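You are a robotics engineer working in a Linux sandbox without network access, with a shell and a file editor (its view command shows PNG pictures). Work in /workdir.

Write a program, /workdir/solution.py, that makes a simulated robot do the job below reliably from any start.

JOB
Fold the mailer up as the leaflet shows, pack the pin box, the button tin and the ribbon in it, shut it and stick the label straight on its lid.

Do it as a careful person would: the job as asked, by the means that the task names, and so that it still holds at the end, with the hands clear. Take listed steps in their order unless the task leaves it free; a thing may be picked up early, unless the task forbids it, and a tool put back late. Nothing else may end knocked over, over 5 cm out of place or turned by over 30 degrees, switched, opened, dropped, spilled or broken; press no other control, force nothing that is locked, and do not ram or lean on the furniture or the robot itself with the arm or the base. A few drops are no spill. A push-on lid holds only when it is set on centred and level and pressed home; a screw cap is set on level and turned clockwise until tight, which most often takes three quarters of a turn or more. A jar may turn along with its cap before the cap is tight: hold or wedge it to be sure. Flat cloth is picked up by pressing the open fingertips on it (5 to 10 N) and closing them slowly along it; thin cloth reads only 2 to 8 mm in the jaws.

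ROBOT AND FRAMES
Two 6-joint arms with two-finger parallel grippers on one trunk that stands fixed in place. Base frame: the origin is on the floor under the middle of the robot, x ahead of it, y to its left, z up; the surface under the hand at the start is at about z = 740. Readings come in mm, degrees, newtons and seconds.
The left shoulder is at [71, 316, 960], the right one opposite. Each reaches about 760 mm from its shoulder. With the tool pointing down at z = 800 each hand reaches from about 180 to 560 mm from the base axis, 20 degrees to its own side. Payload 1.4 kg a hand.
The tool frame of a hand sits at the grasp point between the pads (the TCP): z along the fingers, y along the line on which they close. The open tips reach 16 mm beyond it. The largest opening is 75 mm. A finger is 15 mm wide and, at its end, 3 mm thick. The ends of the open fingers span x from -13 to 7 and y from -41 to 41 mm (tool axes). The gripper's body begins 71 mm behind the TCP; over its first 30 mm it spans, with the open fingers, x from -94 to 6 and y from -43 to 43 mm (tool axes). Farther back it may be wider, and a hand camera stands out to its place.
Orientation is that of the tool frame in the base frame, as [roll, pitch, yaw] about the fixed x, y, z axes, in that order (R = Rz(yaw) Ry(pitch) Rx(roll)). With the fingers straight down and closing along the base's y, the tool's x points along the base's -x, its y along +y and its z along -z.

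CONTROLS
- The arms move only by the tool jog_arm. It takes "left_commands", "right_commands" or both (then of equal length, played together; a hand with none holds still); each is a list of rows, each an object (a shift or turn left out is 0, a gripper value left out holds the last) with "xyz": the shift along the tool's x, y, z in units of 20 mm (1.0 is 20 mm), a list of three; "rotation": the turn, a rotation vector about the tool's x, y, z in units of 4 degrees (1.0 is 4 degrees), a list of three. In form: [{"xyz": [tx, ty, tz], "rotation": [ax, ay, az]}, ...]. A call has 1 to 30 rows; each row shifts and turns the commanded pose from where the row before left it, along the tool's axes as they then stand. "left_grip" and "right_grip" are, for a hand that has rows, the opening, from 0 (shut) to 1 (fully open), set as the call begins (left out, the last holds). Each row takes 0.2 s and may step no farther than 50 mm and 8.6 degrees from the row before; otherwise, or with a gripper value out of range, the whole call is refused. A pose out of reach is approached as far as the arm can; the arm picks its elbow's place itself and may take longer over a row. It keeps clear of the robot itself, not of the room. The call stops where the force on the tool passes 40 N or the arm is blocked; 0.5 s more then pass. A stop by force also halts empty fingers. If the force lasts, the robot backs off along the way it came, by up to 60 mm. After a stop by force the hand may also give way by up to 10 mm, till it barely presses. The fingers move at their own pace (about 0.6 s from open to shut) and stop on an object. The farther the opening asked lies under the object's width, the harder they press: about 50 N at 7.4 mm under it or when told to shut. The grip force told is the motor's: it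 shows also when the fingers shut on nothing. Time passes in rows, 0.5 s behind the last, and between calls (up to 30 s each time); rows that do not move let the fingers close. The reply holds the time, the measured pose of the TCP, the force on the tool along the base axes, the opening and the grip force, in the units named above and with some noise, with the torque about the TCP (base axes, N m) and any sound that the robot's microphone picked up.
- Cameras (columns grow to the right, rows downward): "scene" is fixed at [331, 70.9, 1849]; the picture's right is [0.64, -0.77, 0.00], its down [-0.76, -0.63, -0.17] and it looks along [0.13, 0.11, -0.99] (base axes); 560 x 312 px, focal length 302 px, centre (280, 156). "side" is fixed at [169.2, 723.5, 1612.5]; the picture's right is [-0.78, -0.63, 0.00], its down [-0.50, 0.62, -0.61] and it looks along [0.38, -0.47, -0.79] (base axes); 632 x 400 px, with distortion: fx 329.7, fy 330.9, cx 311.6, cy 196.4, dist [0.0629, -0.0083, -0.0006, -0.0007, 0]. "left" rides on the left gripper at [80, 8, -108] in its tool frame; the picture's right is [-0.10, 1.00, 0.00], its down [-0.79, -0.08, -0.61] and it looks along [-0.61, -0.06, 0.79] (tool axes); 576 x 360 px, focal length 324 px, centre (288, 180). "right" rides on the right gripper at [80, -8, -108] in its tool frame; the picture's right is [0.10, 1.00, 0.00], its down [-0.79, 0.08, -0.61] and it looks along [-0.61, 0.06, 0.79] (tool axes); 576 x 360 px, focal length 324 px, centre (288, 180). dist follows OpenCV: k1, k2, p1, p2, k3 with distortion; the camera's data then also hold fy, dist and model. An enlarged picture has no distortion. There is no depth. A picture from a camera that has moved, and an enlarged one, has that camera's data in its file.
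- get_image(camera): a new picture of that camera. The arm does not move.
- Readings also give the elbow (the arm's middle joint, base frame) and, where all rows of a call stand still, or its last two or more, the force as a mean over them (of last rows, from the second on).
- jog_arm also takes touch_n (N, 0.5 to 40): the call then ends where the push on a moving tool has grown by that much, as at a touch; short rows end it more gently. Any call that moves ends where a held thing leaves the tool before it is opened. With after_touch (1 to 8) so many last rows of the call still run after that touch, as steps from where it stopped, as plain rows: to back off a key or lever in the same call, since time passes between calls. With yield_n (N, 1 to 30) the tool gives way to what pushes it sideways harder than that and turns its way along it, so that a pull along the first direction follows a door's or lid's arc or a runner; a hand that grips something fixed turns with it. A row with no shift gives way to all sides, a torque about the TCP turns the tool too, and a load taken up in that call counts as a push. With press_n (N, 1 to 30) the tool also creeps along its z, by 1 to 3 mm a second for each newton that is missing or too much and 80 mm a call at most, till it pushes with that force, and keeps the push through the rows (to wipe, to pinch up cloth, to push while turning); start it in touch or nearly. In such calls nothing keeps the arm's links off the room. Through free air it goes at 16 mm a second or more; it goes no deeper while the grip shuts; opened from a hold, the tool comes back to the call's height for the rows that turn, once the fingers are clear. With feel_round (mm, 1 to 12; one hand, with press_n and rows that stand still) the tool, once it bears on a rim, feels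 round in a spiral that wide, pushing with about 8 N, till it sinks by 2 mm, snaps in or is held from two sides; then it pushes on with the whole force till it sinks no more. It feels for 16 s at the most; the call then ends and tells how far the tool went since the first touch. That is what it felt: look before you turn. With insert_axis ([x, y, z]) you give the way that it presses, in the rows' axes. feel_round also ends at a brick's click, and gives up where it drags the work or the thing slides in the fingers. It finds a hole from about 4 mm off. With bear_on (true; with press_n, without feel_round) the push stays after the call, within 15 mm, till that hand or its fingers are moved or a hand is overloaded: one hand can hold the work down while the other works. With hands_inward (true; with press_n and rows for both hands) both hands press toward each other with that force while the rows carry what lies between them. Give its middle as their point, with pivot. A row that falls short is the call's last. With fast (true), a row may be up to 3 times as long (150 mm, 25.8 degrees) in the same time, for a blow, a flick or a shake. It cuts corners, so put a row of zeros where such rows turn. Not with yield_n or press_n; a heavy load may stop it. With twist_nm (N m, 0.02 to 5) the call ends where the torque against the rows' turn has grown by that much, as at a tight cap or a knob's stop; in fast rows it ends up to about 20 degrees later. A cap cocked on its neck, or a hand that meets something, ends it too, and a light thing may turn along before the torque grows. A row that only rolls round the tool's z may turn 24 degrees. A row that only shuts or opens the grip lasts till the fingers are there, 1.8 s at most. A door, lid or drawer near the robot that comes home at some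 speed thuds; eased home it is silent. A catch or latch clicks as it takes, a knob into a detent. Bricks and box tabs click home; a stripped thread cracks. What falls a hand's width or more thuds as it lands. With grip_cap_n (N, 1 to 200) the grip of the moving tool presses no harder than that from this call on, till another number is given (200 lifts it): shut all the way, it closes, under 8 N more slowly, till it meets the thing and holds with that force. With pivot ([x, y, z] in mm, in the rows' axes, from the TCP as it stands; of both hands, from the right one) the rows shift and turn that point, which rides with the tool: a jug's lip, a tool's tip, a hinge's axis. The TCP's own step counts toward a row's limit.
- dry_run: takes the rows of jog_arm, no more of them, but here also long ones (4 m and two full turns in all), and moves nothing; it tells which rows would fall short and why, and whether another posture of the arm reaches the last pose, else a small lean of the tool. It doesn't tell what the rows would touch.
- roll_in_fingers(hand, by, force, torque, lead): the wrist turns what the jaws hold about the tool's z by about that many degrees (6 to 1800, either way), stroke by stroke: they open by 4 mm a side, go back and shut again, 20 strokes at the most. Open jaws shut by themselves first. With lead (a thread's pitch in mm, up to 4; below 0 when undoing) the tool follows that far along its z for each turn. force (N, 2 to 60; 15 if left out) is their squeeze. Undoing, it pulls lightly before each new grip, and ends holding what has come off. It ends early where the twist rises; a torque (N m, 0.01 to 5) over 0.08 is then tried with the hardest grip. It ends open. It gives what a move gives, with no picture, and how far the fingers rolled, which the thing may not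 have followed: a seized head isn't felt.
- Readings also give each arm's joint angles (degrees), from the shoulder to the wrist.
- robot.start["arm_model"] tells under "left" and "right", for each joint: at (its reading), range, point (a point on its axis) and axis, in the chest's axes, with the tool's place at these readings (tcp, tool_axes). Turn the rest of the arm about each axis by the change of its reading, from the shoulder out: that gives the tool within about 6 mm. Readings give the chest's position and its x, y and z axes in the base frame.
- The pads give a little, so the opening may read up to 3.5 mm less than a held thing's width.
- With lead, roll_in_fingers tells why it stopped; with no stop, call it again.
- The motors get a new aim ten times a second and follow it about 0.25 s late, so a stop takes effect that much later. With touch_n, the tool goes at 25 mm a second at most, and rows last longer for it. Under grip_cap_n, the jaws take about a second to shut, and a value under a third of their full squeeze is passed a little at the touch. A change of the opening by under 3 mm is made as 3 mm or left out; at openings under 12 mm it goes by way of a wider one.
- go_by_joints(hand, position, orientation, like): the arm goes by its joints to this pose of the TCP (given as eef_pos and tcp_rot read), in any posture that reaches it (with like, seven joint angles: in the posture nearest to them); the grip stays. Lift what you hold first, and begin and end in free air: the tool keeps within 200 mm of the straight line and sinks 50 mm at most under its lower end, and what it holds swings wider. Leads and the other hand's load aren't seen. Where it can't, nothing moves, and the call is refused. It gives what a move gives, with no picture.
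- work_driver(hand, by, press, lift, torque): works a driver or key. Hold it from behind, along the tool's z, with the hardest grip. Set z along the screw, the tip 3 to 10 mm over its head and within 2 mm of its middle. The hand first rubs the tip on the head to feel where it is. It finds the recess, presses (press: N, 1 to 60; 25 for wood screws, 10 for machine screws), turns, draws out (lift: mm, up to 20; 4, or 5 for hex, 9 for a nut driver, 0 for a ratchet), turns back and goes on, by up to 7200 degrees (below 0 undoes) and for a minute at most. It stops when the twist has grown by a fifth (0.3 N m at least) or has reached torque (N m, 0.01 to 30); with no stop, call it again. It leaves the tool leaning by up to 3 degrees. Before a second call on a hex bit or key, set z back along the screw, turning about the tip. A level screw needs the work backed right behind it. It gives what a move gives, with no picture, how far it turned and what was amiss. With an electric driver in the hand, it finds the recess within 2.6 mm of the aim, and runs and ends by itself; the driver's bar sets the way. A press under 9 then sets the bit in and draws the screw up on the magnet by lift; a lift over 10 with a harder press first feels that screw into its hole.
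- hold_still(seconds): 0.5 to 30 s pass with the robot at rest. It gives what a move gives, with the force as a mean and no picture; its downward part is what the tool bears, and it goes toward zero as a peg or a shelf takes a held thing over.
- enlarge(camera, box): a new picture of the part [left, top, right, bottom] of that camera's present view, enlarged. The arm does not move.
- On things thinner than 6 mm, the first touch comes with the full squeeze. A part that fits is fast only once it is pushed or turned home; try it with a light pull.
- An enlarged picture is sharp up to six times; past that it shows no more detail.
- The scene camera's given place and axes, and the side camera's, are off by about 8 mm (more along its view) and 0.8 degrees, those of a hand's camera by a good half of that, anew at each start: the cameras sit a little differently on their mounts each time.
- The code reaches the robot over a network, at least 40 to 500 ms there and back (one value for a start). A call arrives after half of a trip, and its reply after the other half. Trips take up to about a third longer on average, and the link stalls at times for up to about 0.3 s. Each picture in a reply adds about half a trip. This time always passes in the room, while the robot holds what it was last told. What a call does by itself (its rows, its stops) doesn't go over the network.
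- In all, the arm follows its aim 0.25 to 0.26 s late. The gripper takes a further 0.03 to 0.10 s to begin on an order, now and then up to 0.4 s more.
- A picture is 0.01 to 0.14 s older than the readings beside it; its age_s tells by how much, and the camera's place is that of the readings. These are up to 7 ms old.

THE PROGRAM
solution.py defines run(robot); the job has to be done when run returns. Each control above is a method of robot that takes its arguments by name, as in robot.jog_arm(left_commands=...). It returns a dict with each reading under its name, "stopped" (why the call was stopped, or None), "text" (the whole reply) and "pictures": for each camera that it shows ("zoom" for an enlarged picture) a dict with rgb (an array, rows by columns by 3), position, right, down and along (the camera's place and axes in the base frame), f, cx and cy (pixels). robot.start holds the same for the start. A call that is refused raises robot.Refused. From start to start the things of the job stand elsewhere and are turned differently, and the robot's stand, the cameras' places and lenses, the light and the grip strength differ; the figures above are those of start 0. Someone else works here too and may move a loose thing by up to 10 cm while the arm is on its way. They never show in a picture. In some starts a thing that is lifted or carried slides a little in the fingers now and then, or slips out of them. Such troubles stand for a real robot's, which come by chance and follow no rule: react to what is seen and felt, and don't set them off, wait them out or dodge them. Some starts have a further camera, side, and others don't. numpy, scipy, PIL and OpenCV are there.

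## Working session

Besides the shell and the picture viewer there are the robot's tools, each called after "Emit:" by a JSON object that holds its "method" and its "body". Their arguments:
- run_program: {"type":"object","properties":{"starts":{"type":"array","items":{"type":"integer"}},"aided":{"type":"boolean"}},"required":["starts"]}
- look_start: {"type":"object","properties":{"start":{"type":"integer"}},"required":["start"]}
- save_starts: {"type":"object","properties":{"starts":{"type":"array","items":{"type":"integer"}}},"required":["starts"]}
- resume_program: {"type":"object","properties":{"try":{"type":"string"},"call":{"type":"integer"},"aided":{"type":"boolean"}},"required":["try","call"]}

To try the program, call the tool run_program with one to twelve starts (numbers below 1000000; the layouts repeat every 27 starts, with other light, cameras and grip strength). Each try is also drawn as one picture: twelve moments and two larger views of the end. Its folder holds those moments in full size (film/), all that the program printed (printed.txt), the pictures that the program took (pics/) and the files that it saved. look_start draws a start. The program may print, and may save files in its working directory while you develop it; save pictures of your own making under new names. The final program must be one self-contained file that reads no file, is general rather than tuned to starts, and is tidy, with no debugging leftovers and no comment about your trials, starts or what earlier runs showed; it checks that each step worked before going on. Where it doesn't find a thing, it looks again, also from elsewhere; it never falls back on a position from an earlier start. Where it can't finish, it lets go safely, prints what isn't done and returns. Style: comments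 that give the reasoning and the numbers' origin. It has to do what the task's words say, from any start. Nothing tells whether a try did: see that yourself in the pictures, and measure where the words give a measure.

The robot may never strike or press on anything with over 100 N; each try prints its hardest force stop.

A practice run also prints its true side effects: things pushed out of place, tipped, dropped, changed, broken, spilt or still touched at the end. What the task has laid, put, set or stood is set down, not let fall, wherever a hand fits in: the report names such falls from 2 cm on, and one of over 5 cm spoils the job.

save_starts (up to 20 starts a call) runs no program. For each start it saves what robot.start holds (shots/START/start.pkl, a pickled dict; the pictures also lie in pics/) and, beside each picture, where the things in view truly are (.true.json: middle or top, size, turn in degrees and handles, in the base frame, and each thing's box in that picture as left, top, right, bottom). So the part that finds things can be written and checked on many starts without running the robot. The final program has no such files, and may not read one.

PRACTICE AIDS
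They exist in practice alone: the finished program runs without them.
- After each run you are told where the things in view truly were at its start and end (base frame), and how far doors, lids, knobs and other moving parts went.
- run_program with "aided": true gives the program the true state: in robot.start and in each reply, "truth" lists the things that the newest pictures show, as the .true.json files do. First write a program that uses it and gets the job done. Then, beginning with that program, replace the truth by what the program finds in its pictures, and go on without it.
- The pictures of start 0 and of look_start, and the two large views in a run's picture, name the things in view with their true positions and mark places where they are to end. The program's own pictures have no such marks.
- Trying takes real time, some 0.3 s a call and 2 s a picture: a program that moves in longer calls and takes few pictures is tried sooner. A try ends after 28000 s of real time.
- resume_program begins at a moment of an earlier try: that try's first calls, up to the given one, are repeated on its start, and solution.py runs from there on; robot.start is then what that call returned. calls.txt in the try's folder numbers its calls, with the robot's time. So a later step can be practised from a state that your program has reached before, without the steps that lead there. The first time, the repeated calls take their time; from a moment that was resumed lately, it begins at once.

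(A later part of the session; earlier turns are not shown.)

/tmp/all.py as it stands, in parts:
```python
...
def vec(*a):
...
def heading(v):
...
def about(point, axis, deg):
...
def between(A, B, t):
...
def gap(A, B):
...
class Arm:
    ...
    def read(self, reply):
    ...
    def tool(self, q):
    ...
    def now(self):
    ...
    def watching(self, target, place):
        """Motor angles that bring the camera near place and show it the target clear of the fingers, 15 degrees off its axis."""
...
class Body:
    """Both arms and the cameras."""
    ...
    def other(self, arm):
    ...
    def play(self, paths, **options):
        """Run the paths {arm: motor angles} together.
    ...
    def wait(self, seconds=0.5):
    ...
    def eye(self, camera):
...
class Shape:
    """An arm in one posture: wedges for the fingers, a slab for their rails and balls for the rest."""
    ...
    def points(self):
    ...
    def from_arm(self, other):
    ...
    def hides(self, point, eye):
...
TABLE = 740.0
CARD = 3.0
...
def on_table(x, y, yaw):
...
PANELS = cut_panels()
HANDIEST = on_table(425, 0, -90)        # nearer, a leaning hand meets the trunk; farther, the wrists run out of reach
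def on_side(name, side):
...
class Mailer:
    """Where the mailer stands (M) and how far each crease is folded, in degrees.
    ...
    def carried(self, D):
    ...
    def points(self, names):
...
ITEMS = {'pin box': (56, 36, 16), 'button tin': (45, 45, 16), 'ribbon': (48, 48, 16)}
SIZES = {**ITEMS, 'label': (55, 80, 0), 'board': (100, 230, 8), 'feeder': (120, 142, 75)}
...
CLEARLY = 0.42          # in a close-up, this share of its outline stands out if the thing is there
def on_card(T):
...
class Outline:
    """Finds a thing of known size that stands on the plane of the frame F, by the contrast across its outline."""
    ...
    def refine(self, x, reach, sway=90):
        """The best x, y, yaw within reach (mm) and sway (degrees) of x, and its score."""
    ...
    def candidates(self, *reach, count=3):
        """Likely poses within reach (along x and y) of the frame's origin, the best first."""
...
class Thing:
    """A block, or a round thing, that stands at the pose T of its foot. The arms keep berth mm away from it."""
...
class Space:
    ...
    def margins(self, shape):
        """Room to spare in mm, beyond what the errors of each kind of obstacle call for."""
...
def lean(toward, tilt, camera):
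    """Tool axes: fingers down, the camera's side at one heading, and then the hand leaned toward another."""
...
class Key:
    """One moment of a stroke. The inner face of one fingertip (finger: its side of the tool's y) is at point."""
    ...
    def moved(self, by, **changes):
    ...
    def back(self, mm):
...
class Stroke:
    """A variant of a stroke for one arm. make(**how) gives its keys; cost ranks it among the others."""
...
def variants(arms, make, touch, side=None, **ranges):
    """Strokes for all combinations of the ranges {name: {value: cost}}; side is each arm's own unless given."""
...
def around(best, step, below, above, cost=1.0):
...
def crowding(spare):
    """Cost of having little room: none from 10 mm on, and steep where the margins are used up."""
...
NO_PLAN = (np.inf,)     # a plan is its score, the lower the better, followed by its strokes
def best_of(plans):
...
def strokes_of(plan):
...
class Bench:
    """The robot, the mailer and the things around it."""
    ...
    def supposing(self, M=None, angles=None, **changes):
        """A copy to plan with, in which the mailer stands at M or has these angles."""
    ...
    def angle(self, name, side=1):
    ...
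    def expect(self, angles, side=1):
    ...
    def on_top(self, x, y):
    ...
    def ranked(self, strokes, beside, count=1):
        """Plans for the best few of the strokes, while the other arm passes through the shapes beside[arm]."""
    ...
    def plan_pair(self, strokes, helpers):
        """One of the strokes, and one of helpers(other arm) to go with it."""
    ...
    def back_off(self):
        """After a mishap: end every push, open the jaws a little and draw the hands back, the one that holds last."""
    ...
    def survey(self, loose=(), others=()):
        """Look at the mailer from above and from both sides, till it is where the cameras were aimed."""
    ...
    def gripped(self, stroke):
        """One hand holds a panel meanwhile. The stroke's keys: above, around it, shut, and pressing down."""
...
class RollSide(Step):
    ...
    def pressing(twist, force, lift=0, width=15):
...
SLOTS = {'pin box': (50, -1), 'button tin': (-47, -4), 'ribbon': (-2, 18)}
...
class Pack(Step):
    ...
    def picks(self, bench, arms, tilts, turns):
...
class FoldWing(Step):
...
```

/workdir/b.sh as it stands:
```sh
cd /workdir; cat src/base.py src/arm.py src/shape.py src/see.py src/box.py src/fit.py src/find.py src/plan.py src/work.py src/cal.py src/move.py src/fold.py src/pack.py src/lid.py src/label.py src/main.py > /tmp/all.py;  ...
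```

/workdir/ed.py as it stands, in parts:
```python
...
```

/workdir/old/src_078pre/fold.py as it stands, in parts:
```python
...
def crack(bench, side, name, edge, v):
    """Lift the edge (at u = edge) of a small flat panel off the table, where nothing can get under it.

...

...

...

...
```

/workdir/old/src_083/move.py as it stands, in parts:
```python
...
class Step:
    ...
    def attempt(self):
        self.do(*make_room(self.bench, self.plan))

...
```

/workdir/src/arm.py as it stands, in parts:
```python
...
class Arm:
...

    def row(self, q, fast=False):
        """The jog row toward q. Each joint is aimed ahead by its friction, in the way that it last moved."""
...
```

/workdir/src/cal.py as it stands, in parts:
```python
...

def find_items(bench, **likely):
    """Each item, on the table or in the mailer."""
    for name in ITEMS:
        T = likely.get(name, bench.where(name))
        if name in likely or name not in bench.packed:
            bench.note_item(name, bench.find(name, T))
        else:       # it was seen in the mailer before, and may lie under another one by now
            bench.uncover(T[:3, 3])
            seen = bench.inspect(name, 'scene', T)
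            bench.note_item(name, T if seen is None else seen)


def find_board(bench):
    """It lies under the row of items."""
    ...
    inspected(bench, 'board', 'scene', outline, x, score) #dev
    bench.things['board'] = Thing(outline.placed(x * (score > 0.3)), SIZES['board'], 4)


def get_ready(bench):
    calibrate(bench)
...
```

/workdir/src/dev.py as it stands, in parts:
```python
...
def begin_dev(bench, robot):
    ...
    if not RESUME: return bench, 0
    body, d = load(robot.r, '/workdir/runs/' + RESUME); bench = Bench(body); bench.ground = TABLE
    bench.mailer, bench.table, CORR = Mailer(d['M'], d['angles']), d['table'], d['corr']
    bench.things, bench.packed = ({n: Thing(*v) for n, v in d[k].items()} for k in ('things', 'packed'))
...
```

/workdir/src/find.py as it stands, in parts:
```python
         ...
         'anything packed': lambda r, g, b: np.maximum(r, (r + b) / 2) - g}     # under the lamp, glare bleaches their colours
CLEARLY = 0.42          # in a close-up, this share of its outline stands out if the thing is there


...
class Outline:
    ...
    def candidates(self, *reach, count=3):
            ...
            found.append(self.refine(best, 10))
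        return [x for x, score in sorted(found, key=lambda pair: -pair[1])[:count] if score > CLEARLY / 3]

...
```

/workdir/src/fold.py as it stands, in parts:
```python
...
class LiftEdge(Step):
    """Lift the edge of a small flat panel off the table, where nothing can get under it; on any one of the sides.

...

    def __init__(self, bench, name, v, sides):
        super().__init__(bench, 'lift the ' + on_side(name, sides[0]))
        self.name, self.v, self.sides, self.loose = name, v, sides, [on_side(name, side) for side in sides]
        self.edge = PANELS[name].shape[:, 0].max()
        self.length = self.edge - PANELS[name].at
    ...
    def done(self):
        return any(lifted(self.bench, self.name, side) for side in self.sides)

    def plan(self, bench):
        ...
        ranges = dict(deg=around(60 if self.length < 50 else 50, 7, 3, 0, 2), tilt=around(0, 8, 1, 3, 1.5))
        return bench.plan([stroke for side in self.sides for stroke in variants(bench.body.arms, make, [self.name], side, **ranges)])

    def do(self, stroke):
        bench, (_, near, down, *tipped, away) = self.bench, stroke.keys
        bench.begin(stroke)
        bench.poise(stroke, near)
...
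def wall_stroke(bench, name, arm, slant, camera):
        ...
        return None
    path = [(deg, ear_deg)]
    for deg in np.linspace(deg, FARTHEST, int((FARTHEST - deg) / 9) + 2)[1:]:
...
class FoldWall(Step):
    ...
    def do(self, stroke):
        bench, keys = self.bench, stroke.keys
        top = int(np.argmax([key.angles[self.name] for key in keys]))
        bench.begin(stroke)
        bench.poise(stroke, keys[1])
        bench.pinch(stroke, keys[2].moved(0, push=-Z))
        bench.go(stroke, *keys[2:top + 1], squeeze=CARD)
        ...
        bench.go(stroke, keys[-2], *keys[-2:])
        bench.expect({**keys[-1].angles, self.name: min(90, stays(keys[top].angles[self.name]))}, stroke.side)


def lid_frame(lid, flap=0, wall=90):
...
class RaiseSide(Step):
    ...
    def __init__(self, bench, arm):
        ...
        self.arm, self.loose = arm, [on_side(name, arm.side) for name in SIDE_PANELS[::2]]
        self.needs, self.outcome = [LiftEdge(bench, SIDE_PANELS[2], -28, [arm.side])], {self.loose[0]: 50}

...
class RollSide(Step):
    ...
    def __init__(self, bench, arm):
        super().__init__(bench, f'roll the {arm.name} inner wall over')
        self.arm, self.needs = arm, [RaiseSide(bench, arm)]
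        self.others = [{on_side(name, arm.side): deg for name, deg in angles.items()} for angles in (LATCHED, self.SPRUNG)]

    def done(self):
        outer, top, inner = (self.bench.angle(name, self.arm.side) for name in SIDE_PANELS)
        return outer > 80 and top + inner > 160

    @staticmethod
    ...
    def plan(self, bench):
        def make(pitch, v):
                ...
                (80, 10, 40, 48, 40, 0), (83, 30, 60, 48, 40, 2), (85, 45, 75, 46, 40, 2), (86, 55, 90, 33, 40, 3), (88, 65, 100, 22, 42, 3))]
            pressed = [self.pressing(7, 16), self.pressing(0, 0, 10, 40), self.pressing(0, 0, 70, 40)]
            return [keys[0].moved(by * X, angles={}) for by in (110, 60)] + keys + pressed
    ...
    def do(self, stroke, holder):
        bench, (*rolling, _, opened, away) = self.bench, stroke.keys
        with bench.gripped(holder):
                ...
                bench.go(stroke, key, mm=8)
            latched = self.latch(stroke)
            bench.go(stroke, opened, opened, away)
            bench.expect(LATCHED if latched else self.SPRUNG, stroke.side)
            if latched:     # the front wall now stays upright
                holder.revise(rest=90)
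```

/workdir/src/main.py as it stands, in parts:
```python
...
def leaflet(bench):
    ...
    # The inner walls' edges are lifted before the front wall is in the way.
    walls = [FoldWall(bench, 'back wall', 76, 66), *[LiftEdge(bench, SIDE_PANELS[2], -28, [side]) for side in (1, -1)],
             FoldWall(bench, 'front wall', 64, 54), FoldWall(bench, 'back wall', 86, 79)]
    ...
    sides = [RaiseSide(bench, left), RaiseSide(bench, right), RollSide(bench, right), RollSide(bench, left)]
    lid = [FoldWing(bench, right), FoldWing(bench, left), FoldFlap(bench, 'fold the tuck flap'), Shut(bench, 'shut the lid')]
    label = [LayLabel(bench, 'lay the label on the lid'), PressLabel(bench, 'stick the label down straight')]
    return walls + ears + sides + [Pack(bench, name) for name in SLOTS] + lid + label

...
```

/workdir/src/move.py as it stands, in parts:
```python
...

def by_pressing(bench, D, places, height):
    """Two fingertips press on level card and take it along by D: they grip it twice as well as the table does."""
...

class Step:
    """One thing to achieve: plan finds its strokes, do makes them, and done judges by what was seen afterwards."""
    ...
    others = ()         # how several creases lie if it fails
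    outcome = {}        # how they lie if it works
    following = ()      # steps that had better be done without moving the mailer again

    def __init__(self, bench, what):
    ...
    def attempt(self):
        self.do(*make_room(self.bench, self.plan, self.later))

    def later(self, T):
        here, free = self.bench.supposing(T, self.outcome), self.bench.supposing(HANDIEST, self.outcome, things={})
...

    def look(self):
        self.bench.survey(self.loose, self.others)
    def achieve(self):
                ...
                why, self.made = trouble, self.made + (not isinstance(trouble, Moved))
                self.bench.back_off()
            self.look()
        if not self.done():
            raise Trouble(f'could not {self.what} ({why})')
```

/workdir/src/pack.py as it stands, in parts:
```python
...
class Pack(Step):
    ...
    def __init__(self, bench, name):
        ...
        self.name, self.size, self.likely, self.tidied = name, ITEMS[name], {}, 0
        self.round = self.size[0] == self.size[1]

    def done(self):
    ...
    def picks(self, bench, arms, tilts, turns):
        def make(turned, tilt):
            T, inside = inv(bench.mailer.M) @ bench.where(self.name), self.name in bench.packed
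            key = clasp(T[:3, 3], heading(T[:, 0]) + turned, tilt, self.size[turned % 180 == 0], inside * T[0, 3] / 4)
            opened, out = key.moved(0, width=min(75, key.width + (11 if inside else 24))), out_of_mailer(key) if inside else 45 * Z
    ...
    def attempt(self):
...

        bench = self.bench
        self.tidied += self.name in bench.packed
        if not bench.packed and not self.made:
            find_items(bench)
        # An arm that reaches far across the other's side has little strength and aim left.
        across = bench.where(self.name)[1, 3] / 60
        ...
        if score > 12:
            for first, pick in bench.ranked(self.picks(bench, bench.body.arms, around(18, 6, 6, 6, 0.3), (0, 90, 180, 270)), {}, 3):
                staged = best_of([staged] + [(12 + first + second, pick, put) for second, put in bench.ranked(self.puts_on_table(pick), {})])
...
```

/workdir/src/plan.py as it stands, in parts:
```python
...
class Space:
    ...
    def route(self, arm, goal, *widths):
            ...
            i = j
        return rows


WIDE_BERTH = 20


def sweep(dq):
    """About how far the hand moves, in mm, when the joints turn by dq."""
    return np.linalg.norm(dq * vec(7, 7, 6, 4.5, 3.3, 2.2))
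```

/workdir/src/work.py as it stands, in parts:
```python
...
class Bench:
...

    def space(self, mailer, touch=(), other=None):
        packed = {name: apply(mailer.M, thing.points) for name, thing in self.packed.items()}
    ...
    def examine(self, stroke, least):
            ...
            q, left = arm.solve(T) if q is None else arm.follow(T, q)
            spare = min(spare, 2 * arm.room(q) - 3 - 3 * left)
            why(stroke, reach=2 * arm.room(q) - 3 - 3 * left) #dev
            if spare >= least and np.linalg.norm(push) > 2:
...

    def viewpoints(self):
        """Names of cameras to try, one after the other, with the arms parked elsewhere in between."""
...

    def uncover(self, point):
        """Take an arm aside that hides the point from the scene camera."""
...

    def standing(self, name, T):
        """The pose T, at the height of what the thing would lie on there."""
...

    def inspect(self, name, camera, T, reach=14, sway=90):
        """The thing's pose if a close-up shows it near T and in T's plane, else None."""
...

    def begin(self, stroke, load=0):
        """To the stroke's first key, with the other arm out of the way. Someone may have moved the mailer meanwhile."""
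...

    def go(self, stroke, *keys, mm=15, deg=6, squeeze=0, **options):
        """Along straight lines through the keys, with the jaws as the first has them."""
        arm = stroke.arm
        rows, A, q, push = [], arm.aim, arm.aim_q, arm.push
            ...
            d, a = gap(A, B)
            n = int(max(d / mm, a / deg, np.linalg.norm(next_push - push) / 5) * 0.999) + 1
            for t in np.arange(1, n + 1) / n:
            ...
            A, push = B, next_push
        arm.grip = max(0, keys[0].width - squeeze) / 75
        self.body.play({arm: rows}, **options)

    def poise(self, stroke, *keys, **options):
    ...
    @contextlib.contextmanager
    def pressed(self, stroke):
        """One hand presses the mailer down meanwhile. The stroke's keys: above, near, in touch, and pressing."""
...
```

```bash
cd /workdir && cp -r src old/src_089 && cat > e1.py <<'E'
from ed import sub
sub('find', """CLEARLY = 0.42          # in a close-up, this share of its outline stands out if the thing is there
""", """CLEARLY = 0.42          # in a close-up, this share of its outline stands out if the thing is where it was expected
# Anywhere else it has to be more, as the best of many places comes near that; most so for pale things on pale wood.
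SURELY = {'pin box': 0.52, 'button tin': 0.52, 'ribbon': 0.7, 'label': 0.66, 'board': 0.5, 'anything packed': 0.55}
""",
"""        self.round = self.size[0] == self.size[1]
        self.wall""", """        self.round, self.surely = self.size[0] == self.size[1], SURELY[look]
        self.wall""")
s=open('src/work.py').read()
a=s.index("    def viewpoints(self):"); b=s.index("    def uncover(")
s=s[:a]+'''    def hidden(self, T, eye):
        """Does the mailer stand between the eye and a thing at T? Its points lie 8 mm apart."""
        rim = T[:3, 3] + np.array([22 * way(deg) + 12 * Z for deg in range(0, 360, 45)])
        sight = rim + np.arange(0, 250, 4)[:, None, None] * unit(eye - T[:3, 3])
        return cKDTree(self.mailer.points(PANELS)).query(sight, distance_upper_bound=7)[0].min() < 7

    def overlook(self, arm, T):
        """Bring the hand's camera nearly over T. False if it finds no clear view."""
        space, target = self.space(self.mailer), T[:3, 3]
        for dx, dy, dz in itertools.product((-30, 20, -80, -140, 60), (0, -60, 60), (330, 280)):
            q = arm.watching(target, target + (dx, arm.side * dy, dz))
            camera = arm.tool(q) @ arm.mount
            if unit(apply(inv(camera), target))[2] > cos(22) and not self.hidden(T, camera[:3, 3]) and min(space.margins(Shape(arm, q, 75)).values()) > 15:
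                self.make_way(self.body.other(arm), lambda shape: shape.from_arm(Shape(arm, q, 75)) > 30)
                self.travel(arm, q, 75)
                self.body.wait()
                return True
        return False

    def viewpoints(self, T=None):
        """Names of cameras to try, one after the other, with the arms put elsewhere in between; first for a thing at T."""
        if T is None:
            yield 'scene'
        else:
            # Into the mailer a hand sees much better: the walls' shadows and the lamp's glare do not blur the outlines.
            if not on_card(T) and not self.hidden(T, self.body.overhead[:3, 3]):
                self.uncover(T[:3, 3])
                yield 'scene'
            for arm in sorted(self.body.arms, key=lambda arm: arm.side * T[1, 3]):
                with contextlib.suppress(Trouble):
                    yield from [arm.name] * self.overlook(arm, T)
        for swing in SWINGS:
            for arm in self.body.arms:
                with contextlib.suppress(Trouble):
                    for q in self.parks(arm, swing):
                        self.travel(arm, q, 75)
            self.body.wait()
            yield from ('scene', 'left', 'right')

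    def make_way(self, arm, clear):
        """Take the arm aside, unless its shape is clear already."""
        postures = [arm.aim_q, self.lookout(arm)] + self.parks(arm, *SWINGS[::-1])
        q = next((q for q in postures if clear(Shape(arm, q, 75))), arm.aim_q)
        if q is not arm.aim_q:
            self.travel(arm, q, 75)

    def uncover(self, point):
        """Let the scene camera see the point."""
        for arm in self.body.arms:
            self.make_way(arm, lambda shape: not shape.hides(point, self.body.overhead[:3, 3]))

'''+s[s.index("    def standing("):]
a=s.index("    def inspect("); b=s.index("    def begin(")
s=s[:a]+'''    def inspect(self, name, camera, T, reach=14, sway=90, expected=True):
        """The thing's pose if a close-up shows it near T and in T's plane, else None."""
        outline = Outline(name, self.body.close_up(camera, T[None, :3, 3], max(SIZES[name]) / 2 + reach + 15), T)
        x, score = outline.refine(np.zeros(3), reach, sway)
        inspected(self, name, camera, outline, x, score) #dev
        return outline.placed(x) if score > outline.surely - EXPECTED * expected else None

    def find(self, name, likely=None):
        """A thing's pose: where it is likely to be, or else anywhere on the table or in the mailer."""
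        def places(camera):
            if likely is not None:
                yield likely
            pic = self.body.look(camera)
            areas = [(self.standing(name, on_table(0, 0, 0)) @ pose(520 * X), (350, 750))]
            for F, reach in [(self.standing(name, self.mailer.M), (70, 35))] * (name in ITEMS) + areas:
                outline = Outline(name, pic, F)
                yield from map(outline.placed, outline.candidates(*reach))

        others = [T for T in map(self.where, set(ITEMS) - {name}) if T is not None]
        for camera in self.viewpoints(likely if likely is None else self.standing(name, likely)):
            for place in places(camera):
                # The outline of one item can be taken for another's.
                if place is likely or all(np.hypot(*(place - T)[:2, 3]) > 25 for T in others):
                    T = self.inspect(name, camera, self.standing(name, place), expected=place is likely)
                    if T is not None:
                        return T
        raise Trouble(f'the {name} is nowhere to be seen')

'''+s[b:]
open('src/work.py','w').write(s)
sub('find', """CLEARLY = 0.42          # in a close-up, this share of its outline stands out if the thing is where it was expected
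# Anywhere else it has to be more, as the best of many places comes near that; most so for pale things on pale wood.
SURELY = {'pin box': 0.52, 'button tin': 0.52, 'ribbon': 0.7, 'label': 0.66, 'board': 0.5, 'anything packed': 0.55}
""", """# The share of its outline that stands out in a close-up of each; grain and shadows on the wood pass for pale things most.
SURELY = {'pin box': 0.52, 'button tin': 0.52, 'ribbon': 0.67, 'label': 0.7, 'board': 0.3, 'anything packed': 0.54}
EXPECTED = 0.1          # so much less will do where the thing was expected
""", "if score > CLEARLY / 3]", "if score > self.surely / 3.5]")
E
PYTHONPATH=. python3 e1.py; grep -n CLEARLY src/*.py; sed -n 1,60p src/base.py
```

```text
import contextlib
import copy
import functools
import itertools
import re

import numpy as np
import cv2
from scipy import ndimage
from scipy.optimize import least_squares
from scipy.spatial import cKDTree
from scipy.spatial.transform import Rotation as Rot

X, Y, Z = np.eye(3)


class Trouble(Exception):
    """A step that could not be done; the text says which."""


class Moved(Trouble):
    """A thing is no longer where it was seen, and has not been touched."""


# ---------------------------------------------------------------------------------------------- geometry

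def vec(*a):
    return np.array(a, float)


def unit(a):
    a = np.asarray(a, float)
    return a / np.linalg.norm(a)


def sin(deg):
    return np.sin(np.radians(deg))


def cos(deg):
    return np.cos(np.radians(deg))


def way(deg):
    return vec(cos(deg), sin(deg), 0)


def heading(v):
    return np.degrees(np.arctan2(v[1], v[0]))


def wrap(deg, period=360):
    return (deg + period / 2) % period - period / 2


def turn(axis, deg):
    return cv2.Rodrigues(unit(axis) * np.radians(deg))[0]


def rotvec(R):
```

```bash
cd /workdir && cat > e2.py <<'E'
from ed import sub
s=open('src/cal.py').read()
a=s.index("def find_items("); b=s.index("def find_board(")
s=s[:a]+'''def find_items(bench, **likely):
    """Each item, on the table or in the mailer. One that was seen in the mailer before may lie under another by now."""
    for name in sorted(ITEMS, key=lambda name: (name in bench.packed, name in likely)):
        try:
            bench.note_item(name, bench.find(name, likely.get(name, bench.where(name))))
        except Trouble:
            if name in likely or name not in bench.packed:
                raise


'''+s[b:]
a=s.index("def get_ready(")
s=s[:a]+'''def look_around(bench):
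    """Someone may have moved what is still on the table, or the mailer may have pushed it."""
    with contextlib.suppress(Trouble):
        for name in ITEMS.keys() & bench.things:
            bench.note_item(name, bench.find(name, bench.where(name)))
        bench.uncover(bench.where('board')[:3, 3])
        T = bench.inspect('board', 'scene', bench.where('board'), 40, 25)
        if T is not None:
            bench.things['board'] = Thing(T, SIZES['board'], 4)


'''+s[a:]
open('src/cal.py','w').write(s)
sub('cal',"x * (score > 0.3)","x * (score > outline.surely - EXPECTED)")
sub('main',"""    lid = [FoldWing(bench, right),""","""    packing = [Pack(bench, name) for name in SLOTS]
    lid = [FoldWing(bench, right),""","""    label = [Lay""","""    lid[0].needs = packing      # the last item may have pushed the first
    label = [Lay""","sides + [Pack(bench, name) for name in SLOTS] + lid","sides + packing + lid")
# reach margin
sub('arm',"""    def row(self, q, fast""",'''    def slack(self, q):
        """About how many mm the hand can go on before a joint ends or the elbow is straight, which it is at 15 degrees."""
        return min(2 * self.room(q) - 3, 0.021 * (q[2] - 15) ** 2 - 4)

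    def row(self, q, fast''')
sub('work',"spare = min(spare, 2 * arm.room(q) - 3 - 3 * left)","spare = min(spare, arm.slack(q) - 3 * left)",
"why(stroke, reach=2 * arm.room(q) - 3 - 3 * left)","why(stroke, reach=arm.slack(q) - 3 * left)",
'''    def go(self, stroke, *keys, mm=15, deg=6, squeeze=0, **options):
        """Along straight lines through the keys, with the jaws as the first has them."""
''','''    def rows(self, stroke, keys, mm=15, deg=6, fewest=1):
        """Motor angles and pushes along straight lines through the keys."""
''',
"n = int(max(d / mm, a / deg, np.linalg.norm(next_push - push) / 5) * 0.999) + 1","n = int(max(d / mm, a / deg, np.linalg.norm(next_push - push) / 5, fewest) * 0.999) + 1",
'''        arm.grip = max(0, keys[0].width - squeeze) / 75
        self.body.play({arm: rows}, **options)
''','''        return rows

    def go(self, stroke, *keys, mm=15, deg=6, squeeze=0, **options):
        """Through the keys in steps of that size, with the jaws as the first has them."""
        rows = self.rows(stroke, keys, mm, deg)
        stroke.arm.grip = max(0, keys[0].width - squeeze) / 75
        self.body.play({stroke.arm: rows}, **options)
''')
s=open('src/work.py').read()
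a=s.index("    def pressed(")
s=s[:a]+'''    def pressed(self, *strokes):
        """One hand or both press the mailer down meanwhile. A stroke's keys: above, near, in touch, and pressing."""
        for stroke, start in zip(strokes, (self.begin, self.approach)):
            start(stroke)
            self.poise(stroke, stroke.keys[1])
            self.go(stroke, *stroke.keys[2:4], mm=4)
        yield
        self.body.play({stroke.arm: self.rows(stroke, stroke.keys[2::-1]) for stroke in strokes})
'''
open('src/work.py','w').write(s)
E
PYTHONPATH=. python3 e2.py; grep -h " board scene" runs/088*/log.txt runs/085*/log.txt | awk '{print $4}' | sort | tr '\n' ' '; python3 - <<'E'
import pickle
s=pickle.load(open('/workdir/shots/0/start.pkl','rb'))
print([ (j.get('range')) for j in s['arm_model']['left']['joints']] if 'joints' in s['arm_model']['left'] else s['arm_model']['left'].keys())
E
grep -h -A4 "\* move" runs/088_start{301,303,312,297}/log.txt | grep -E "move|<.*\|" | sed -E 's/err.*\|//; s/ [rl][fb]e=[-0-9()]+//g; s/ [RL][OTI]=[-0-9()]+//g' | cut -c1-110 | head -60
```

```text
0.17 0.31 0.32 0.34 0.35 0.37 0.37 0.38 0.39 0.40 0.41 0.41 0.41 0.42 0.43 0.44 0.44 0.44 0.45 0.45 0.45 0.50 dict_keys(['at', 'range', 'point', 'axis', 'slides', 'tcp', 'tool_axes'])
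  * move [305.  80.] -90 x1.0 left 1 {u: -124, toward: 0, tilt: 0} 
  <110> 0.58 at [267.  80.] -110 
  <113> 0.64 at [267.  80.] -110 
  * move [305.  80.] -90 x1.0 left 1 {u: -124, toward: 0, tilt: 0} 
  <131> 0.59 at [271.  81.] -107 
  <134> 0.67 at [271.  81.] -107 
  * move [305.  80.] -90 x1.0 left 1 {u: -124, toward: 0, tilt: 0} 
  <151> 0.60 at [272.  81.] -106 
  <154> 0.68 at [272.  81.] -106 
  * move [305.  80.] -90 x1.0 left 1 {u: -124, toward: 0, tilt: 0} 
  <172> 0.58 at [275.  81.] -104 
  <175> 0.68 at [275.  81.] -104 
  * move [305.  80.] -90 x1.0 left 1 {u: -124, toward: 0, tilt: 0} 
  <191> 0.59 at [276.  81.] -104 
  <194> 0.66 at [276.  81.] -104 
  * move [305.  80.] -90 x1.0 left 1 {u: -124, toward: 0, tilt: 0} 
  <212> 0.59 at [279.  80.] -102 
  <215> 0.67 at [279.  80.] -102 
  * move [305.  80.] -90 x1.0 left 1 {u: -124, toward: 0, tilt: 0} 
  <230> 0.59 at [280.  80.] -102 
  <233> 0.68 at [280.  80.] -102 
  * move [305.  80.] -90 x1.0 left 1 {u: -124, toward: 0, tilt: 0} 
  <251> 0.59 at [281.  80.] -101 
  * move [395. 120.] -75 x0.9 left 1 {u: -124, toward: 0, tilt: 0} 
  <311> 0.35 at [324. 107.] -98  B=74
  <316> 0.61 at [323. 108.] -99  B=74
  * move [395. 120.] -75 x1.0 left 1 {u: 124, toward: 180, tilt: 0} 
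  <335> 0.47 at [365. 114.] -73  B=71
  * move [395. 120.] -75 x1.0 left 1 {u: 124, toward: 180, tilt: 0} 
  <353> 0.44 at [380. 114.] -71  B=70
  * move [365.  80.] -90 x1.0 left 1 {u: 124, toward: 180, tilt: 0} 
  <391> 0.49 at [367.  92.] -83  B=69
  * move [425.  40.] -90 x1.0 right 1 {u: 55, tilt: 34} 
  <581> 0.46 at [425.  48.] -89  F=75 B=87
  * move [365.  40.] -75 x1.0 left -1 {u: 55, tilt: 34} 
  <672> 0.54 at [366.  41.] -74  F=76 B=85
  * move [365. 200.] -75 x1.0 right 1 {u: 55, tilt: 34} 
  <718> 0.58 at [369. 197.] -75  F=79 B=78
  * move [425.  80.] -90 x1.0 left -1 {u: 55, tilt: 34} 
  <856> 0.46 at [422.  85.] -90  F=91 B=89
  * move [395. -40.] -90 x1.0 left 1 {u: -124, toward: 180, tilt: 0} 
  <115> 0.53 at [406. -53.] -92 
  * move [395. -40.] -90 x1.0 left 1 {u: -124, toward: 180, tilt: 0} 
  <192> 0.42 at [379. -39.] -98  B=41 rw=3(1)
  * move [395. -40.] -90 x1.0 left 1 {u: -124, toward: 180, tilt: 0} 
  <210> 0.43 at [379. -39.] -98  B=41 rw=4(1)
  * move [395. -40.] -90 x1.0 left 1 {u: -124, toward: 180, tilt: 0} 
  <228> 0.43 at [379. -39.] -98  B=41 rw=4(1)
  * move [395. -40.] -90 x1.0 left 1 {u: -124, toward: 180, tilt: 0} 
  <246> 0.43 at [380. -39.] -97  B=41 rw=4(1)
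  * move [425.   0.] -75 x1.0 left 1 {u: -124, toward: 180, tilt: 0} 
  <264> 0.42 at [397.  -6.] -87  B=39 rw=4
  * move [425.   0.] -75 x1.0 left 1 {u: -124, toward: 180, tilt: 0} 
  <282> 0.41 at [397.  -6.] -87  B=39 rw=4
  <285> 0.44 at [397.  -6.] -87  B=39 rw=3
  * move [425.   0.] -75 x1.0 left 1 {u: -124, toward: 180, tilt: 0} 
  <303> 0.41 at [399.  -6.] -86  B=39 rw=3
  <306> 0.45 at [399.  -6.] -86  B=39 rw=3
  * move [425.   0.] -75 x1.0 left 1 {u: -124, toward: 180, tilt: 0} 
  <324> 0.43 at [400.  -6.] -86  B=39 rw=3
```

```bash
cd /workdir && cat > e3.py <<'E'
from ed import sub
sub('find',"'board': 0.3,","'board': 0.4,")
s=open('src/move.py').read()
a=s.index("def by_pressing("); b=s.index("class Step:")
s=s[:a]+'''def by_pressing(bench, D, arms, places, height=CARD, force=10):
    """Two fingertips press on level card and take it along by D: they grip it twice as well as the table does."""
    def make(u, toward, tilt):
        R = lean(toward, tilt, toward)
        down = Key((u, -8, height + 6 * abs(R[2, 0])), R, 56, angles={'floor': 0})
        keys = [down.back(45).moved((10 + bench.angle('floor')) * Z, angles={}), down.moved(8 * Z), down, down.moved(0, push=-force * Z)]
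        shift = apply(D, down.point) - down.point
        dragging = down.moved(0, push=force * (0.45 * shift / max(np.linalg.norm(shift), 10) - Z))
        return keys + along(dragging, D) + [key.moved(0, carried=D) for key in keys[::-3]]

    headings = {base + off: abs(off) / 10 for base in (0, 180) for off in (0, -20, 20, -40, 40)}
    return variants(arms, make, ['lid'] * (height > CARD), side=1, u=places, toward=headings, tilt=around(0, 15, 1, 2))


def plan_move(bench, D):
    arms = bench.body.arms
    if bench.angle('lid') > 80:
        return bench.plan(by_pressing(bench, D, arms, {0: 0}, LID_TOP))
    if bench.angle('front wall') > 50:
        return bench.plan([stroke for arm in arms for stroke in by_front_wall(bench, arm, D, 1)])

    def own_end(arm):
        return by_pressing(bench, D, [arm], {124 * arm.side: 0}, force=7)

    # One hand alone hardly turns the blank about itself, so it takes the end that has farther to go.
    ways = {u: np.linalg.norm(apply(D, u * X) - u * X) for u in (124, -124)}
    alone = {u: 20 - 10 * far / max(ways.values()) for u, far in ways.items()}
    return best_of([bench.plan_pair(own_end(arms[0]), own_end), bench.plan(by_pressing(bench, D, arms, alone))])


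def move_toward(bench, goal):
    """One leg of the way; pressing fingertips slip by a fifth of it, and must stay on their panel."""
    M, walled = bench.mailer.M, bench.angle('front wall') > 50 and bench.angle('lid') <= 80
    most = 1 / max(1, *np.divide(gap(M, goal), (220, 45) if walled else (110, 35)))
    for share in (most, 0.6 * most, 0.3 * most):
        D = inv(M) @ between(M, goal, share)
        _, *strokes = plan_move(bench, D)
        if strokes:
            break
    else:
        raise Trouble('no hand has room to move the mailer')
    note(f'move {goal[:2, 3].round()} {heading(goal[:, 0]):.0f} x{share:.1f}', *strokes) #dev
    # Briskly: the back wall sinks by most of a degree for each second of sliding.
    if walled:
        with bench.gripped(strokes[0]):
            bench.go(strokes[0], *strokes[0].keys[5:8], squeeze=CARD, mm=40, deg=8)
    else:
        with bench.pressed(*strokes):
            count = int(np.dot(gap(np.eye(4), D), (1, 2.2)) / 50) + 1       # the same for both hands, to keep them in step
            bench.body.play({stroke.arm: bench.rows(stroke, stroke.keys[4:9], 40, 8, count) for stroke in strokes})
            bench.mailer = bench.mailer.carried(D)
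        bench.mailer = Mailer(between(M, goal, 0.85 * share), bench.mailer.angles)


def likely_places(bench, strokes):
    """Poses that the mailer can be slid to, first those that promise room for strokes like these (planned at HANDIEST)."""
    M, room = bench.mailer.M, bench.clearance()
    card = apply(inv(M), bench.mailer.points(PANELS))
    feet = cv2.convexHull(np.float32(card[(card[:, 2] < 25) & (card[:, 1] > -90), :2]))[:, 0]
    parts = [np.c_[shape.points()] for stroke in strokes for shape in stroke.shapes]
    hands = np.unique(12 * np.round(np.vstack(parts + [np.r_[HANDIEST[:3, 3], 0]]) / 12), axis=0)
    hands = hands[hands[:, 2] - hands[:, 3] < TABLE + 110]

    def awkward(T):
        off = np.r_[T[:2, 3] - HANDIEST[:2, 3], heading(T[:, 0]) + 90] / (45, 170, 22)
        spare = room(apply(T @ inv(HANDIEST), hands[:, :3]), hands[:, 3]) - 15
        return off @ off + np.dot(gap(M, T), (1 / 100, 1 / 35)) + min(0.3 * crowding(spare), 9) + 0.3 * max(0, 22 - room(apply(T, card)))

    grid = [on_table(*x) for x in itertools.product(range(305, 486, 30), range(-280, 321, 30), range(-135, -44, 15))]
    for T in sorted((T for T in grid if room(apply(T, card)) > 12), key=awkward):
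        tightest = min(18, room(apply(M, card)) - 2, room(apply(T, card)) - 2)
        if (all(room(apply(between(M, T, t), card)) > tightest for t in np.arange(0.1, 1, 0.1))
                and all(bench.on_top(*apply(T, (*foot, 0))[:2]) for foot in feet)):
            yield T


def make_room(bench, plan):
    """The strokes of plan(bench). The mailer is moved first if they would have much more room elsewhere."""
    here = plan(bench)
    free = plan(bench.supposing(HANDIEST, things={})) if here[0] > EFFORT else here
    if here[0] >= free[0] + EFFORT:
        look_around(bench)
        here = plan(bench)
    for _ in range(2):
        if here[0] < free[0] + EFFORT:
            break
        least, goal = here[0] - EFFORT, None
        for n, T in enumerate(likely_places(bench, free[1:])):
            least, goal = best_of([(least, goal), (plan(bench.supposing(T))[0], T)])
            if least < free[0] + 1 + 0.5 * n or n > (40 if least < np.inf else 150):
                break
        print(f'  here {here[0]:.1f} free {free[0]:.1f} best {least:.1f} after', locals().get('n')) #dev
        if goal is None:
            break
        left = np.inf
        while left > 1:
            move_toward(bench, goal)
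            bench.survey()
            before, left = left, np.divide(gap(bench.mailer.M, goal), (20, 6)).max()
            if left > before - 0.4:
                break
        here = plan(bench)
        if here[0] < least + EFFORT:
            break
    return strokes_of(here)


'''+s[b:]
open('src/move.py','w').write(s)
a=s.index("    def later(self"); b=s.index("    def look(self):")
s=s[:a]+s[b:]
open('src/move.py','w').write(s)
sub('move',"""    outcome = {}        # how they lie if it works
    following = ()      # steps that had better be done without moving the mailer again
""","","self.plan, self.later))","self.plan))",
"""                self.bench.back_off()
            self.look()
""","""                self.bench.back_off()
                self.look()
                look_around(self.bench)
            else:
                self.look()
""")
sub('work',"""    def space(self, mailer""",'''    def clearance(self):
        """A function that tells how near balls of these radii come to the things on the table, up to 80 mm."""
        things = cKDTree(np.vstack([0 * Z] + [thing.points for thing in self.things.values()]))
        return lambda pts, radii=0: (np.minimum(things.query(pts, distance_upper_bound=80)[0], 80) - radii).min()

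    def space(self, mailer''')
sub('cal',"""    bench.ground = TABLE
""","""    feet = [thing.points[thing.points[:, 2] < TABLE + 15, :2] for name, thing in bench.things.items() if name != 'leaflet']
    bench.ground, bench.table = TABLE, cv2.convexHull(np.float32(np.vstack([bench.table[:, 0]] + feet)))
""")
s=open('src/fold.py').read()
a=s.index("    path = [(deg, ear_deg)]"); b=s.index("    def do(self, stroke):\n        bench, keys = self.bench, stroke.keys\n        top =")
s=s[:a]+'''
    def trace(path, end, wish):
        for deg in np.linspace(path[0][0], end, int(abs(end - path[0][0]) / 9) + 2)[1:]:
            # Past upright the ear's lower edge meets the flat side wall unless the ear is bent back.
            most = np.interp(deg, [85, 100, 126, 155], [65, 14, -2, -48])
            steps = sorted(path[-1][1] + vec(0, 7, -7, 14, -14, 20, -20), key=lambda ear_deg: abs(ear_deg - min(most - 4, wish(deg))))
            ear_deg = next((e for e in steps if -70 < e < most and fits(by_ear(name, deg, e, slant, camera))), None)
            if ear_deg is None:
                break
            path.append((deg, ear_deg))
        return path

    path = trace([(deg, ear_deg)], FARTHEST, lambda deg: np.interp(deg, [90, 155], [ear_rest, -52]))
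    top, ear_top = path[-1]
    if stays(top) < min(rest + 6, 88):
        return None
    # The blank is so light that it swings about the jaws wherever they hold the ear at another angle than it has set to.
    sprung = ear_rest + 0.63 * (ear_top - ear_rest - np.clip(ear_top - ear_rest, -20, 20))
    home = trace([path[-1]], stays(top), lambda deg: np.interp(deg, [stays(top), top], [sprung, ear_top]))
    if home[-1][0] > stays(top) + 10:
        return None
    out, swing = PANELS[name].out[1], home[-1][1] - sprung
    cost += (FARTHEST - top) / 4 + max(0, abs(swing) - 8) / 4 + sum(map(bumping(bench, arm.side * 95 * X + 49 * out * Y), arm.side * out * vec(7, 14, -swing / 2, -swing)))
    keys = opened(path[0], (rest, ear_rest)) + [by_ear(name, *step, slant, camera) for step in path + home] + opened(home[-1], home[-1])[::-1]
    stroke = Stroke(arm, arm.side, lambda: keys, {}, cost, touch) #dev
    stroke.info = slant, camera, np.array(path + home)[[0, len(path), -1]].T.round(), round(swing); return stroke #dev
    return Stroke(arm, arm.side, lambda: keys, {}, cost, touch)


def bumping(bench, pivot):
    """A function that gives the cost of the blank's swinging about this point of it, toward the things beside it."""
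    room, card, pivot = bench.clearance(), bench.mailer.points(PANELS), apply(bench.mailer.M, pivot)
    return lambda deg: np.interp(room(apply(about(pivot, Z, deg), card)), [6, 16], [3, 0])


class FoldWall(Step):
    """The jaws take a wall by an ear and turn it about its crease, which needs no second hand, but several grips."""
    tries, folds = 10, 0

    def __init__(self, bench, name, wish, enough):
        super().__init__(bench, 'fold up the ' + name)
        self.name, self.ear, self.wish, self.enough = name, 'right ' + name.replace('wall', 'ear'), wish, enough
        self.lifts = {side: LiftEdge(bench, self.ear, 75 * PANELS[name].out[1], side) for side in (1, -1)}
        self.loose = [name, self.ear, on_side(self.ear, -1), 'back wall', 'lid']

    def done(self):
        return self.bench.angle(self.name) - self.bench.angle('floor') >= max(self.enough, self.wish - 2 * max(0, self.folds - 1))

    def plan(self, bench):
        """Where the better ear still lies flat, the stroke that lifts it."""
        plans = []
        for arm in bench.body.arms:
            ready = bench if lifted(bench, self.ear, arm.side) else bench.supposing(angles={on_side(self.ear, arm.side): 20})
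            plan = ready.plan(filter(None, [wall_stroke(ready, self.name, arm, slant, camera) for slant in range(0, 66, 8) for camera in (1, -1)]))
            if ready is not bench:
                score, *lift = self.lifts[arm.side].plan(bench)
                plan = (3 + score + min(plan[0], 40), *lift) if lift else NO_PLAN
            plans.append(plan)
        return best_of(plans)

'''+s[b:]
open('src/fold.py','w').write(s)
sub('fold',"""        top = int(np.argmax([key.angles[self.name] for key in keys]))
        bench.begin(stroke)
        bench.poise(stroke, keys[1])
""","""        if not lifted(bench, self.ear, stroke.side):
            return self.lifts[stroke.side].do(stroke)
        top = int(np.argmax([key.angles[self.name] for key in keys]))
        bench.begin(stroke)
        bench.poise(stroke, keys[1], mm=6)
""","""stays(keys[top].angles[self.name]))}, stroke.side)
""","""stays(keys[top].angles[self.name]))}, stroke.side)
        self.folds += 1
""",
"where nothing can get under it; on any one of the sides.","where nothing can get under it.",
"""    def __init__(self, bench, name, v, sides):
        super().__init__(bench, 'lift the ' + on_side(name, sides[0]))
        self.name, self.v, self.sides, self.loose = name, v, sides, [on_side(name, side) for side in sides]
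""","""    def __init__(self, bench, name, v, side):
        super().__init__(bench, 'lift the ' + on_side(name, side))
        self.name, self.v, self.side, self.loose = name, v, side, [on_side(name, side)]
""","return any(lifted(self.bench, self.name, side) for side in self.sides)","return lifted(self.bench, self.name, self.side)",
"bench.plan([stroke for side in self.sides for stroke in variants(bench.body.arms, make, [self.name], side, **ranges)])","bench.plan(variants(bench.body.arms, make, [self.name], self.side, **ranges))",
"""        self.others = [{on_side(name, arm.side): deg for name, deg in angles.items()} for angles in (LATCHED, self.SPRUNG)]

    def done(self):
        outer, top, inner = (self.bench.angle(name, self.arm.side) for name in SIDE_PANELS)
        return outer > 80 and top + inner > 160
""","""        self.clicked = False

    def done(self):
        outer, top, inner = (self.bench.angle(name, self.arm.side) for name in SIDE_PANELS)
        return outer > 80 and top + inner > 160

    def look(self):
        \"\"\"Without a click, the side may have stayed anywhere on its way.\"\"\"
        states = [LATCHED, self.SPRUNG] + [dict(zip(SIDE_PANELS, degs)) for degs in ((52, 4, 76), (85, 20, 95), (50, 0, 22)) if not self.clicked]
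        self.bench.survey([on_side(name, self.arm.side) for name in SIDE_PANELS if not self.clicked],
                          [{on_side(name, self.arm.side): deg for name, deg in angles.items()} for angles in states])
""","pressed = [self.pressing(7, 16), self","pressed = [self.pressing(0, 16), self.pressing(16, 16), self",
"(*rolling, _, opened, away)","(*rolling, _, _, opened, away)",
"""            latched = self.latch(stroke)
            bench.go(stroke, opened, opened, away)
            bench.expect(LATCHED if latched else self.SPRUNG, stroke.side)
            if latched:     # the""","""            self.clicked = self.latch(stroke)
            bench.go(stroke, opened, opened, away)
            bench.expect(LATCHED if self.clicked else self.SPRUNG, stroke.side)
            if self.clicked:        # the""",
"""        self.arm, self.needs = arm, [RaiseSide(bench, arm)]
        self.clicked = False
""","""        self.arm, self.needs, self.clicked = arm, [RaiseSide(bench, arm)], False
""","-28, [arm.side])]","-28, arm.side)]")
sub('main',"-28, [side])","-28, side)")
sub('pack',"""        bench = self.bench
        self.tidied += self.name in bench.packed
        if not bench.packed and not self.made:
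            find_items(bench)
""","""        def anyhow(bench):
            return self.picks(bench, bench.body.arms, around(18, 6, 6, 6, 0.3), (0, 90, 180, 270))

        bench = self.bench
        self.tidied += self.name in bench.packed
        if not bench.packed and not self.made:
            find_items(bench)
        if bench.plan(anyhow(bench))[0] > 12:
            make_room(bench, lambda supposed: supposed.plan(anyhow(supposed)))
""","bench.ranked(self.picks(bench, bench.body.arms, around(18, 6, 6, 6, 0.3), (0, 90, 180, 270)), {}, 3)","bench.ranked(anyhow(bench), {}, 3)",
"""            T, inside = inv(bench.mailer.M) @ bench.where(self.name), self.name in bench.packed
""","""            inside = self.name in bench.packed
            T = bench.packed[self.name].T if inside else inv(bench.mailer.M) @ self.bench.where(self.name)
""")
E
PYTHONPATH=. python3 e3.py && sed -i "s/^Bench.inspect=.*/Bench.inspect=lambda b,name,cam,T,*a,**k: T/" dry.py && sh b.sh && time python3 dry.py 0 4 2>&1 | tail; cat /tmp/dry/0.txt | cut -c1-150 | head -50
```

```text
4: 137s calls 573 sim 1289s moves 15 tries 25 troubles 0 staged 0 
0: 150s calls 510 sim 1183s moves 9 tries 27 troubles 1 staged 1 
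== fold up the back wall #0 call 2 real 0 cpu 0
  * 39.1 left 1 {deg: 60, tilt: 16} 
  <> [470. 129.] -118  rbe=20
== fold up the back wall #1 call 11 real 6 cpu 6
  here 46.7 free 27.2 best 26.6 after 3
  * move [485. 170.] -135 x1.0 left 1 {u: -124, toward: 0, tilt: 15} 
  * move [485. 170.] -135 x1.0 right 1 {u: 124, toward: 0, tilt: 30} 
  <> [483. 164.] -132  rbe=20
  * 26.8 right 1 (24, 1, array([[ 6, 83, 46], [32, 32, 25]]), 5) table:4 card:4
  <> [479. 166.] -131  B=46 rbe=25
== fold up the back wall #2 call 35 real 32 cpu 32
  here inf free 3.7 best 5.3 after 7
  * move [425.  20.] -90 x0.7 left 1 {u: 124, toward: 180, tilt: 15} 
  <> [447.  78.] -106  B=46 rbe=25
  * move [425.  20.] -90 x1.0 left 1 {u: -124, toward: 0, tilt: 0} 
  * move [425.  20.] -90 x1.0 right 1 {u: 124, toward: 0, tilt: 30} 
  <> [428.  29.] -92  B=46 rbe=25
  here inf free 3.7 best 5.3 after 2
  * move [425.  20.] -90 x1.0 left 1 {u: -124, toward: 0, tilt: 0} 
  * move [425.  20.] -90 x1.0 right 1 {u: 124, toward: 0, tilt: 0} 
  <> [425.  21.] -90  B=46 rbe=25
  TROUBLE the hands have no room for it @make_room>strokes_of 
  <> [433.  11.] -94  B=46 rbe=25
== fold up the back wall #3 call 72 real 79 cpu 79
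  here inf free 3.7 best 4.6 after 2
  * move [425. -10.] -90 x1.0 left 1 {u: -124, toward: 180, tilt: 0} 
  * move [425. -10.] -90 x1.0 right 1 {u: 124, toward: 0, tilt: 15} 
  <> [426.  -7.] -91  B=46 rbe=25
  * 4.9 left -1 (56, -1, array([[ 58, 160,94], [ 12, -51, -23]]), -3) reach:6
  <> [421.   3.] -90  B=90 rbe=25 lbe=-23
== lift the right inner wall #0 call 96 real 99 cpu 98
  * 6.3 right 1 {deg: 50, tilt: 24} 
  <> [421.   3.] -90  B=90 rbe=25 lbe=-23 RI=20
== lift the left inner wall #0 call 105 real 99 cpu 99
  * 6.3 left -1 {deg: 50, tilt: 24} 
  <> [421.   3.] -90  B=90 rbe=25 lbe=-23 RI=20 LI=20
== fold up the front wall #0 call 115 real 100 cpu 99
  * 39.5 left 1 {deg: 60, tilt: 8} aimtrunk:4
  <> [420.  22.] -97  B=90 rfe=20 rbe=25 lbe=-23 RI=20 LI=20
== fold up the front wall #1 call 125 real 108 cpu 107
  * 37.4 right 1 (8, -1, array([[ 0, 36, 16], [44, 51, 44]]), 17) card:4
  <> [416.  28.] -98  F=16 B=90 rfe=44 rbe=25 lbe=-23 RI=20 LI=20
== fold up the front wall #2 call 135 real 114 cpu 114
  * 13.1 right 1 (32, 1, array([[ 22, 126,73], [ 56, -33, 9]]), 1) reach:4 table:6 card:4 aimtrunk:8 aim:7
  <> [424.  24.] -99  F=73 B=90 rfe=9 rbe=25 lbe=-23 RI=20 LI=20
== fold in the right front ear #0 call 146 real 121 cpu 120
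  * 2.8 right 1 {toward: -29, tilt: 50} card:9
  * 2.8 left -1 {u: 45, tilt: 42} 
  <> [424.  24.] -99  F=73 B=90 rfe=86 rbe=25 lbe=-23 RI=20 LI=20
== fold in the right back ear #0 call 170 real 122 cpu 121
real	2m30.175s
user	4m45.509s
sys	0m0.104s
```

```bash
cd /workdir && cat > e4.py <<'E'
from ed import sub
sub('fold',"def wall_stroke(bench, name, arm, slant, camera):","def wall_stroke(bench, name, arm, slant, camera, spare):",
"{}, 0, touch), 3) >= 3","{}, 0, touch), spare) >= spare",
"""    for cost, deg, ear_deg in sorted((late / 5 + abs(bent) / 15, rest + late, ear_rest + bent) for late in (0, 6, 12) for bent in (0, 12, -12, 24, -24)):
""","""    grips = [((late / 7) ** 1.5 + abs(bent) / 15, rest + late, ear_rest + bent) for late in (0, 6, 12, 18) for bent in (0, 12, -12, 24, -24)]
    for cost, deg, ear_deg in sorted(grips):
""",
"""            plan = ready.plan(filter(None, [wall_stroke(ready, self.name, arm, slant, camera) for slant in range(0, 66, 8) for camera in (1, -1)]))
""","""            for spare in (3, -2):       # a place to move the blank to has to leave room for the errors of that move
                plan = ready.plan(filter(None, [wall_stroke(ready, self.name, arm, slant, camera, spare) for slant in range(0, 66, 8) for camera in (1, -1)]))
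                if plan is not NO_PLAN or ready is not self.bench:
                    break
""")
sub('work',"if len(found) >= count else 45","if len(found) >= count else 60")
E
PYTHONPATH=. python3 e4.py && sh b.sh && cat > t20.py <<'E'
import sys
sys.argv=sys.argv[:1]
exec(open('dry.py').read().split("if __name__")[0])
def bench_for(i):
    f=Fake(i); b=Bench(Body(Counting(f))); get_ready(b); return b
E
cat > t21.py <<'E'
exec(open('t20.py').read())
b=bench_for(0); b.expect({'right back ear':20})
st=leaflet(b)[0]
free=st.plan(b.supposing(HANDIEST,things={})); note(free[0],*free[1:])
room=b.clearance(); card=apply(inv(b.mailer.M),b.mailer.points(PANELS))
print(room(b.mailer.points(PANELS)),[round(room(apply(between(b.mailer.M,HANDIEST,t),card))) for t in np.linspace(0,1,11)])
for n,T in zip(range(8),likely_places(b,free[1:])):
    p=st.plan(b.supposing(T)); print(T[:2,3],heading(T[:,0]),room(apply(T,card))); note(p[0],*p[1:])
p=st.plan(b); note(p[0],*p[1:])
E
python3 t21.py; python3 lay_plot.py 0 24 20 19; ls -t *.png | head -1
```

```text
  * 26.80381496591218 right 1 (8, 1, array([[ 6, 66, 35], [32, 53, 25]]), -3) table:6
41.257246325485276 [41, 42, 44, 46, 42, 34, 28, 22, 17, 12, 8]
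[395. 140.] -75.0 65.0526921788655
  * 30.903777529423103 right 1 (0, 1, array([[12, 56, 29], [32, 53, 25]]), -3) reach:6 table:7
[425. 140.] -59.99999999999999 32.654171665519435
  * 38.513743781511664 left -1 {deg: 46, tilt: 24} 
[425. 110.] -59.99999999999999 61.552395957341815
  * 38.227594840119835 left -1 {deg: 39, tilt: 16} 
[485. 170.] -135.0 37.34921658964368
  * 26.207881136277376 right 1 (24, 1, array([[ 6, 83, 46], [32, 32, 25]]), 5) table:4 card:4
[485. 140.] -135.0 45.534866976500254
  * 23.206085656590496 right 1 (24, 1, array([[ 6, 83, 46], [32, 32, 25]]), 5) table:4 card:4
[485. 110.] -135.0 16.377942607178486
  * 28.613028869438928 right 1 (8, 1, array([[ 0, 62, 33], [32, 46, 25]]), 1) table:4 things:9
[425. 140.] -75.0 69.7116144831051
  * 36.6850526132861 left -1 {deg: 60, tilt: 24} reach:7
[425.  80.] -90.0 54.5593938086311
  * 37.161167596501734 left -1 {deg: 60, tilt: 24} 
  * 32.24656311844683 right 1 (0, 1, array([[12, 56, 29], [44, 52, 31]]), 3) table:5 things:4
m1.png
```

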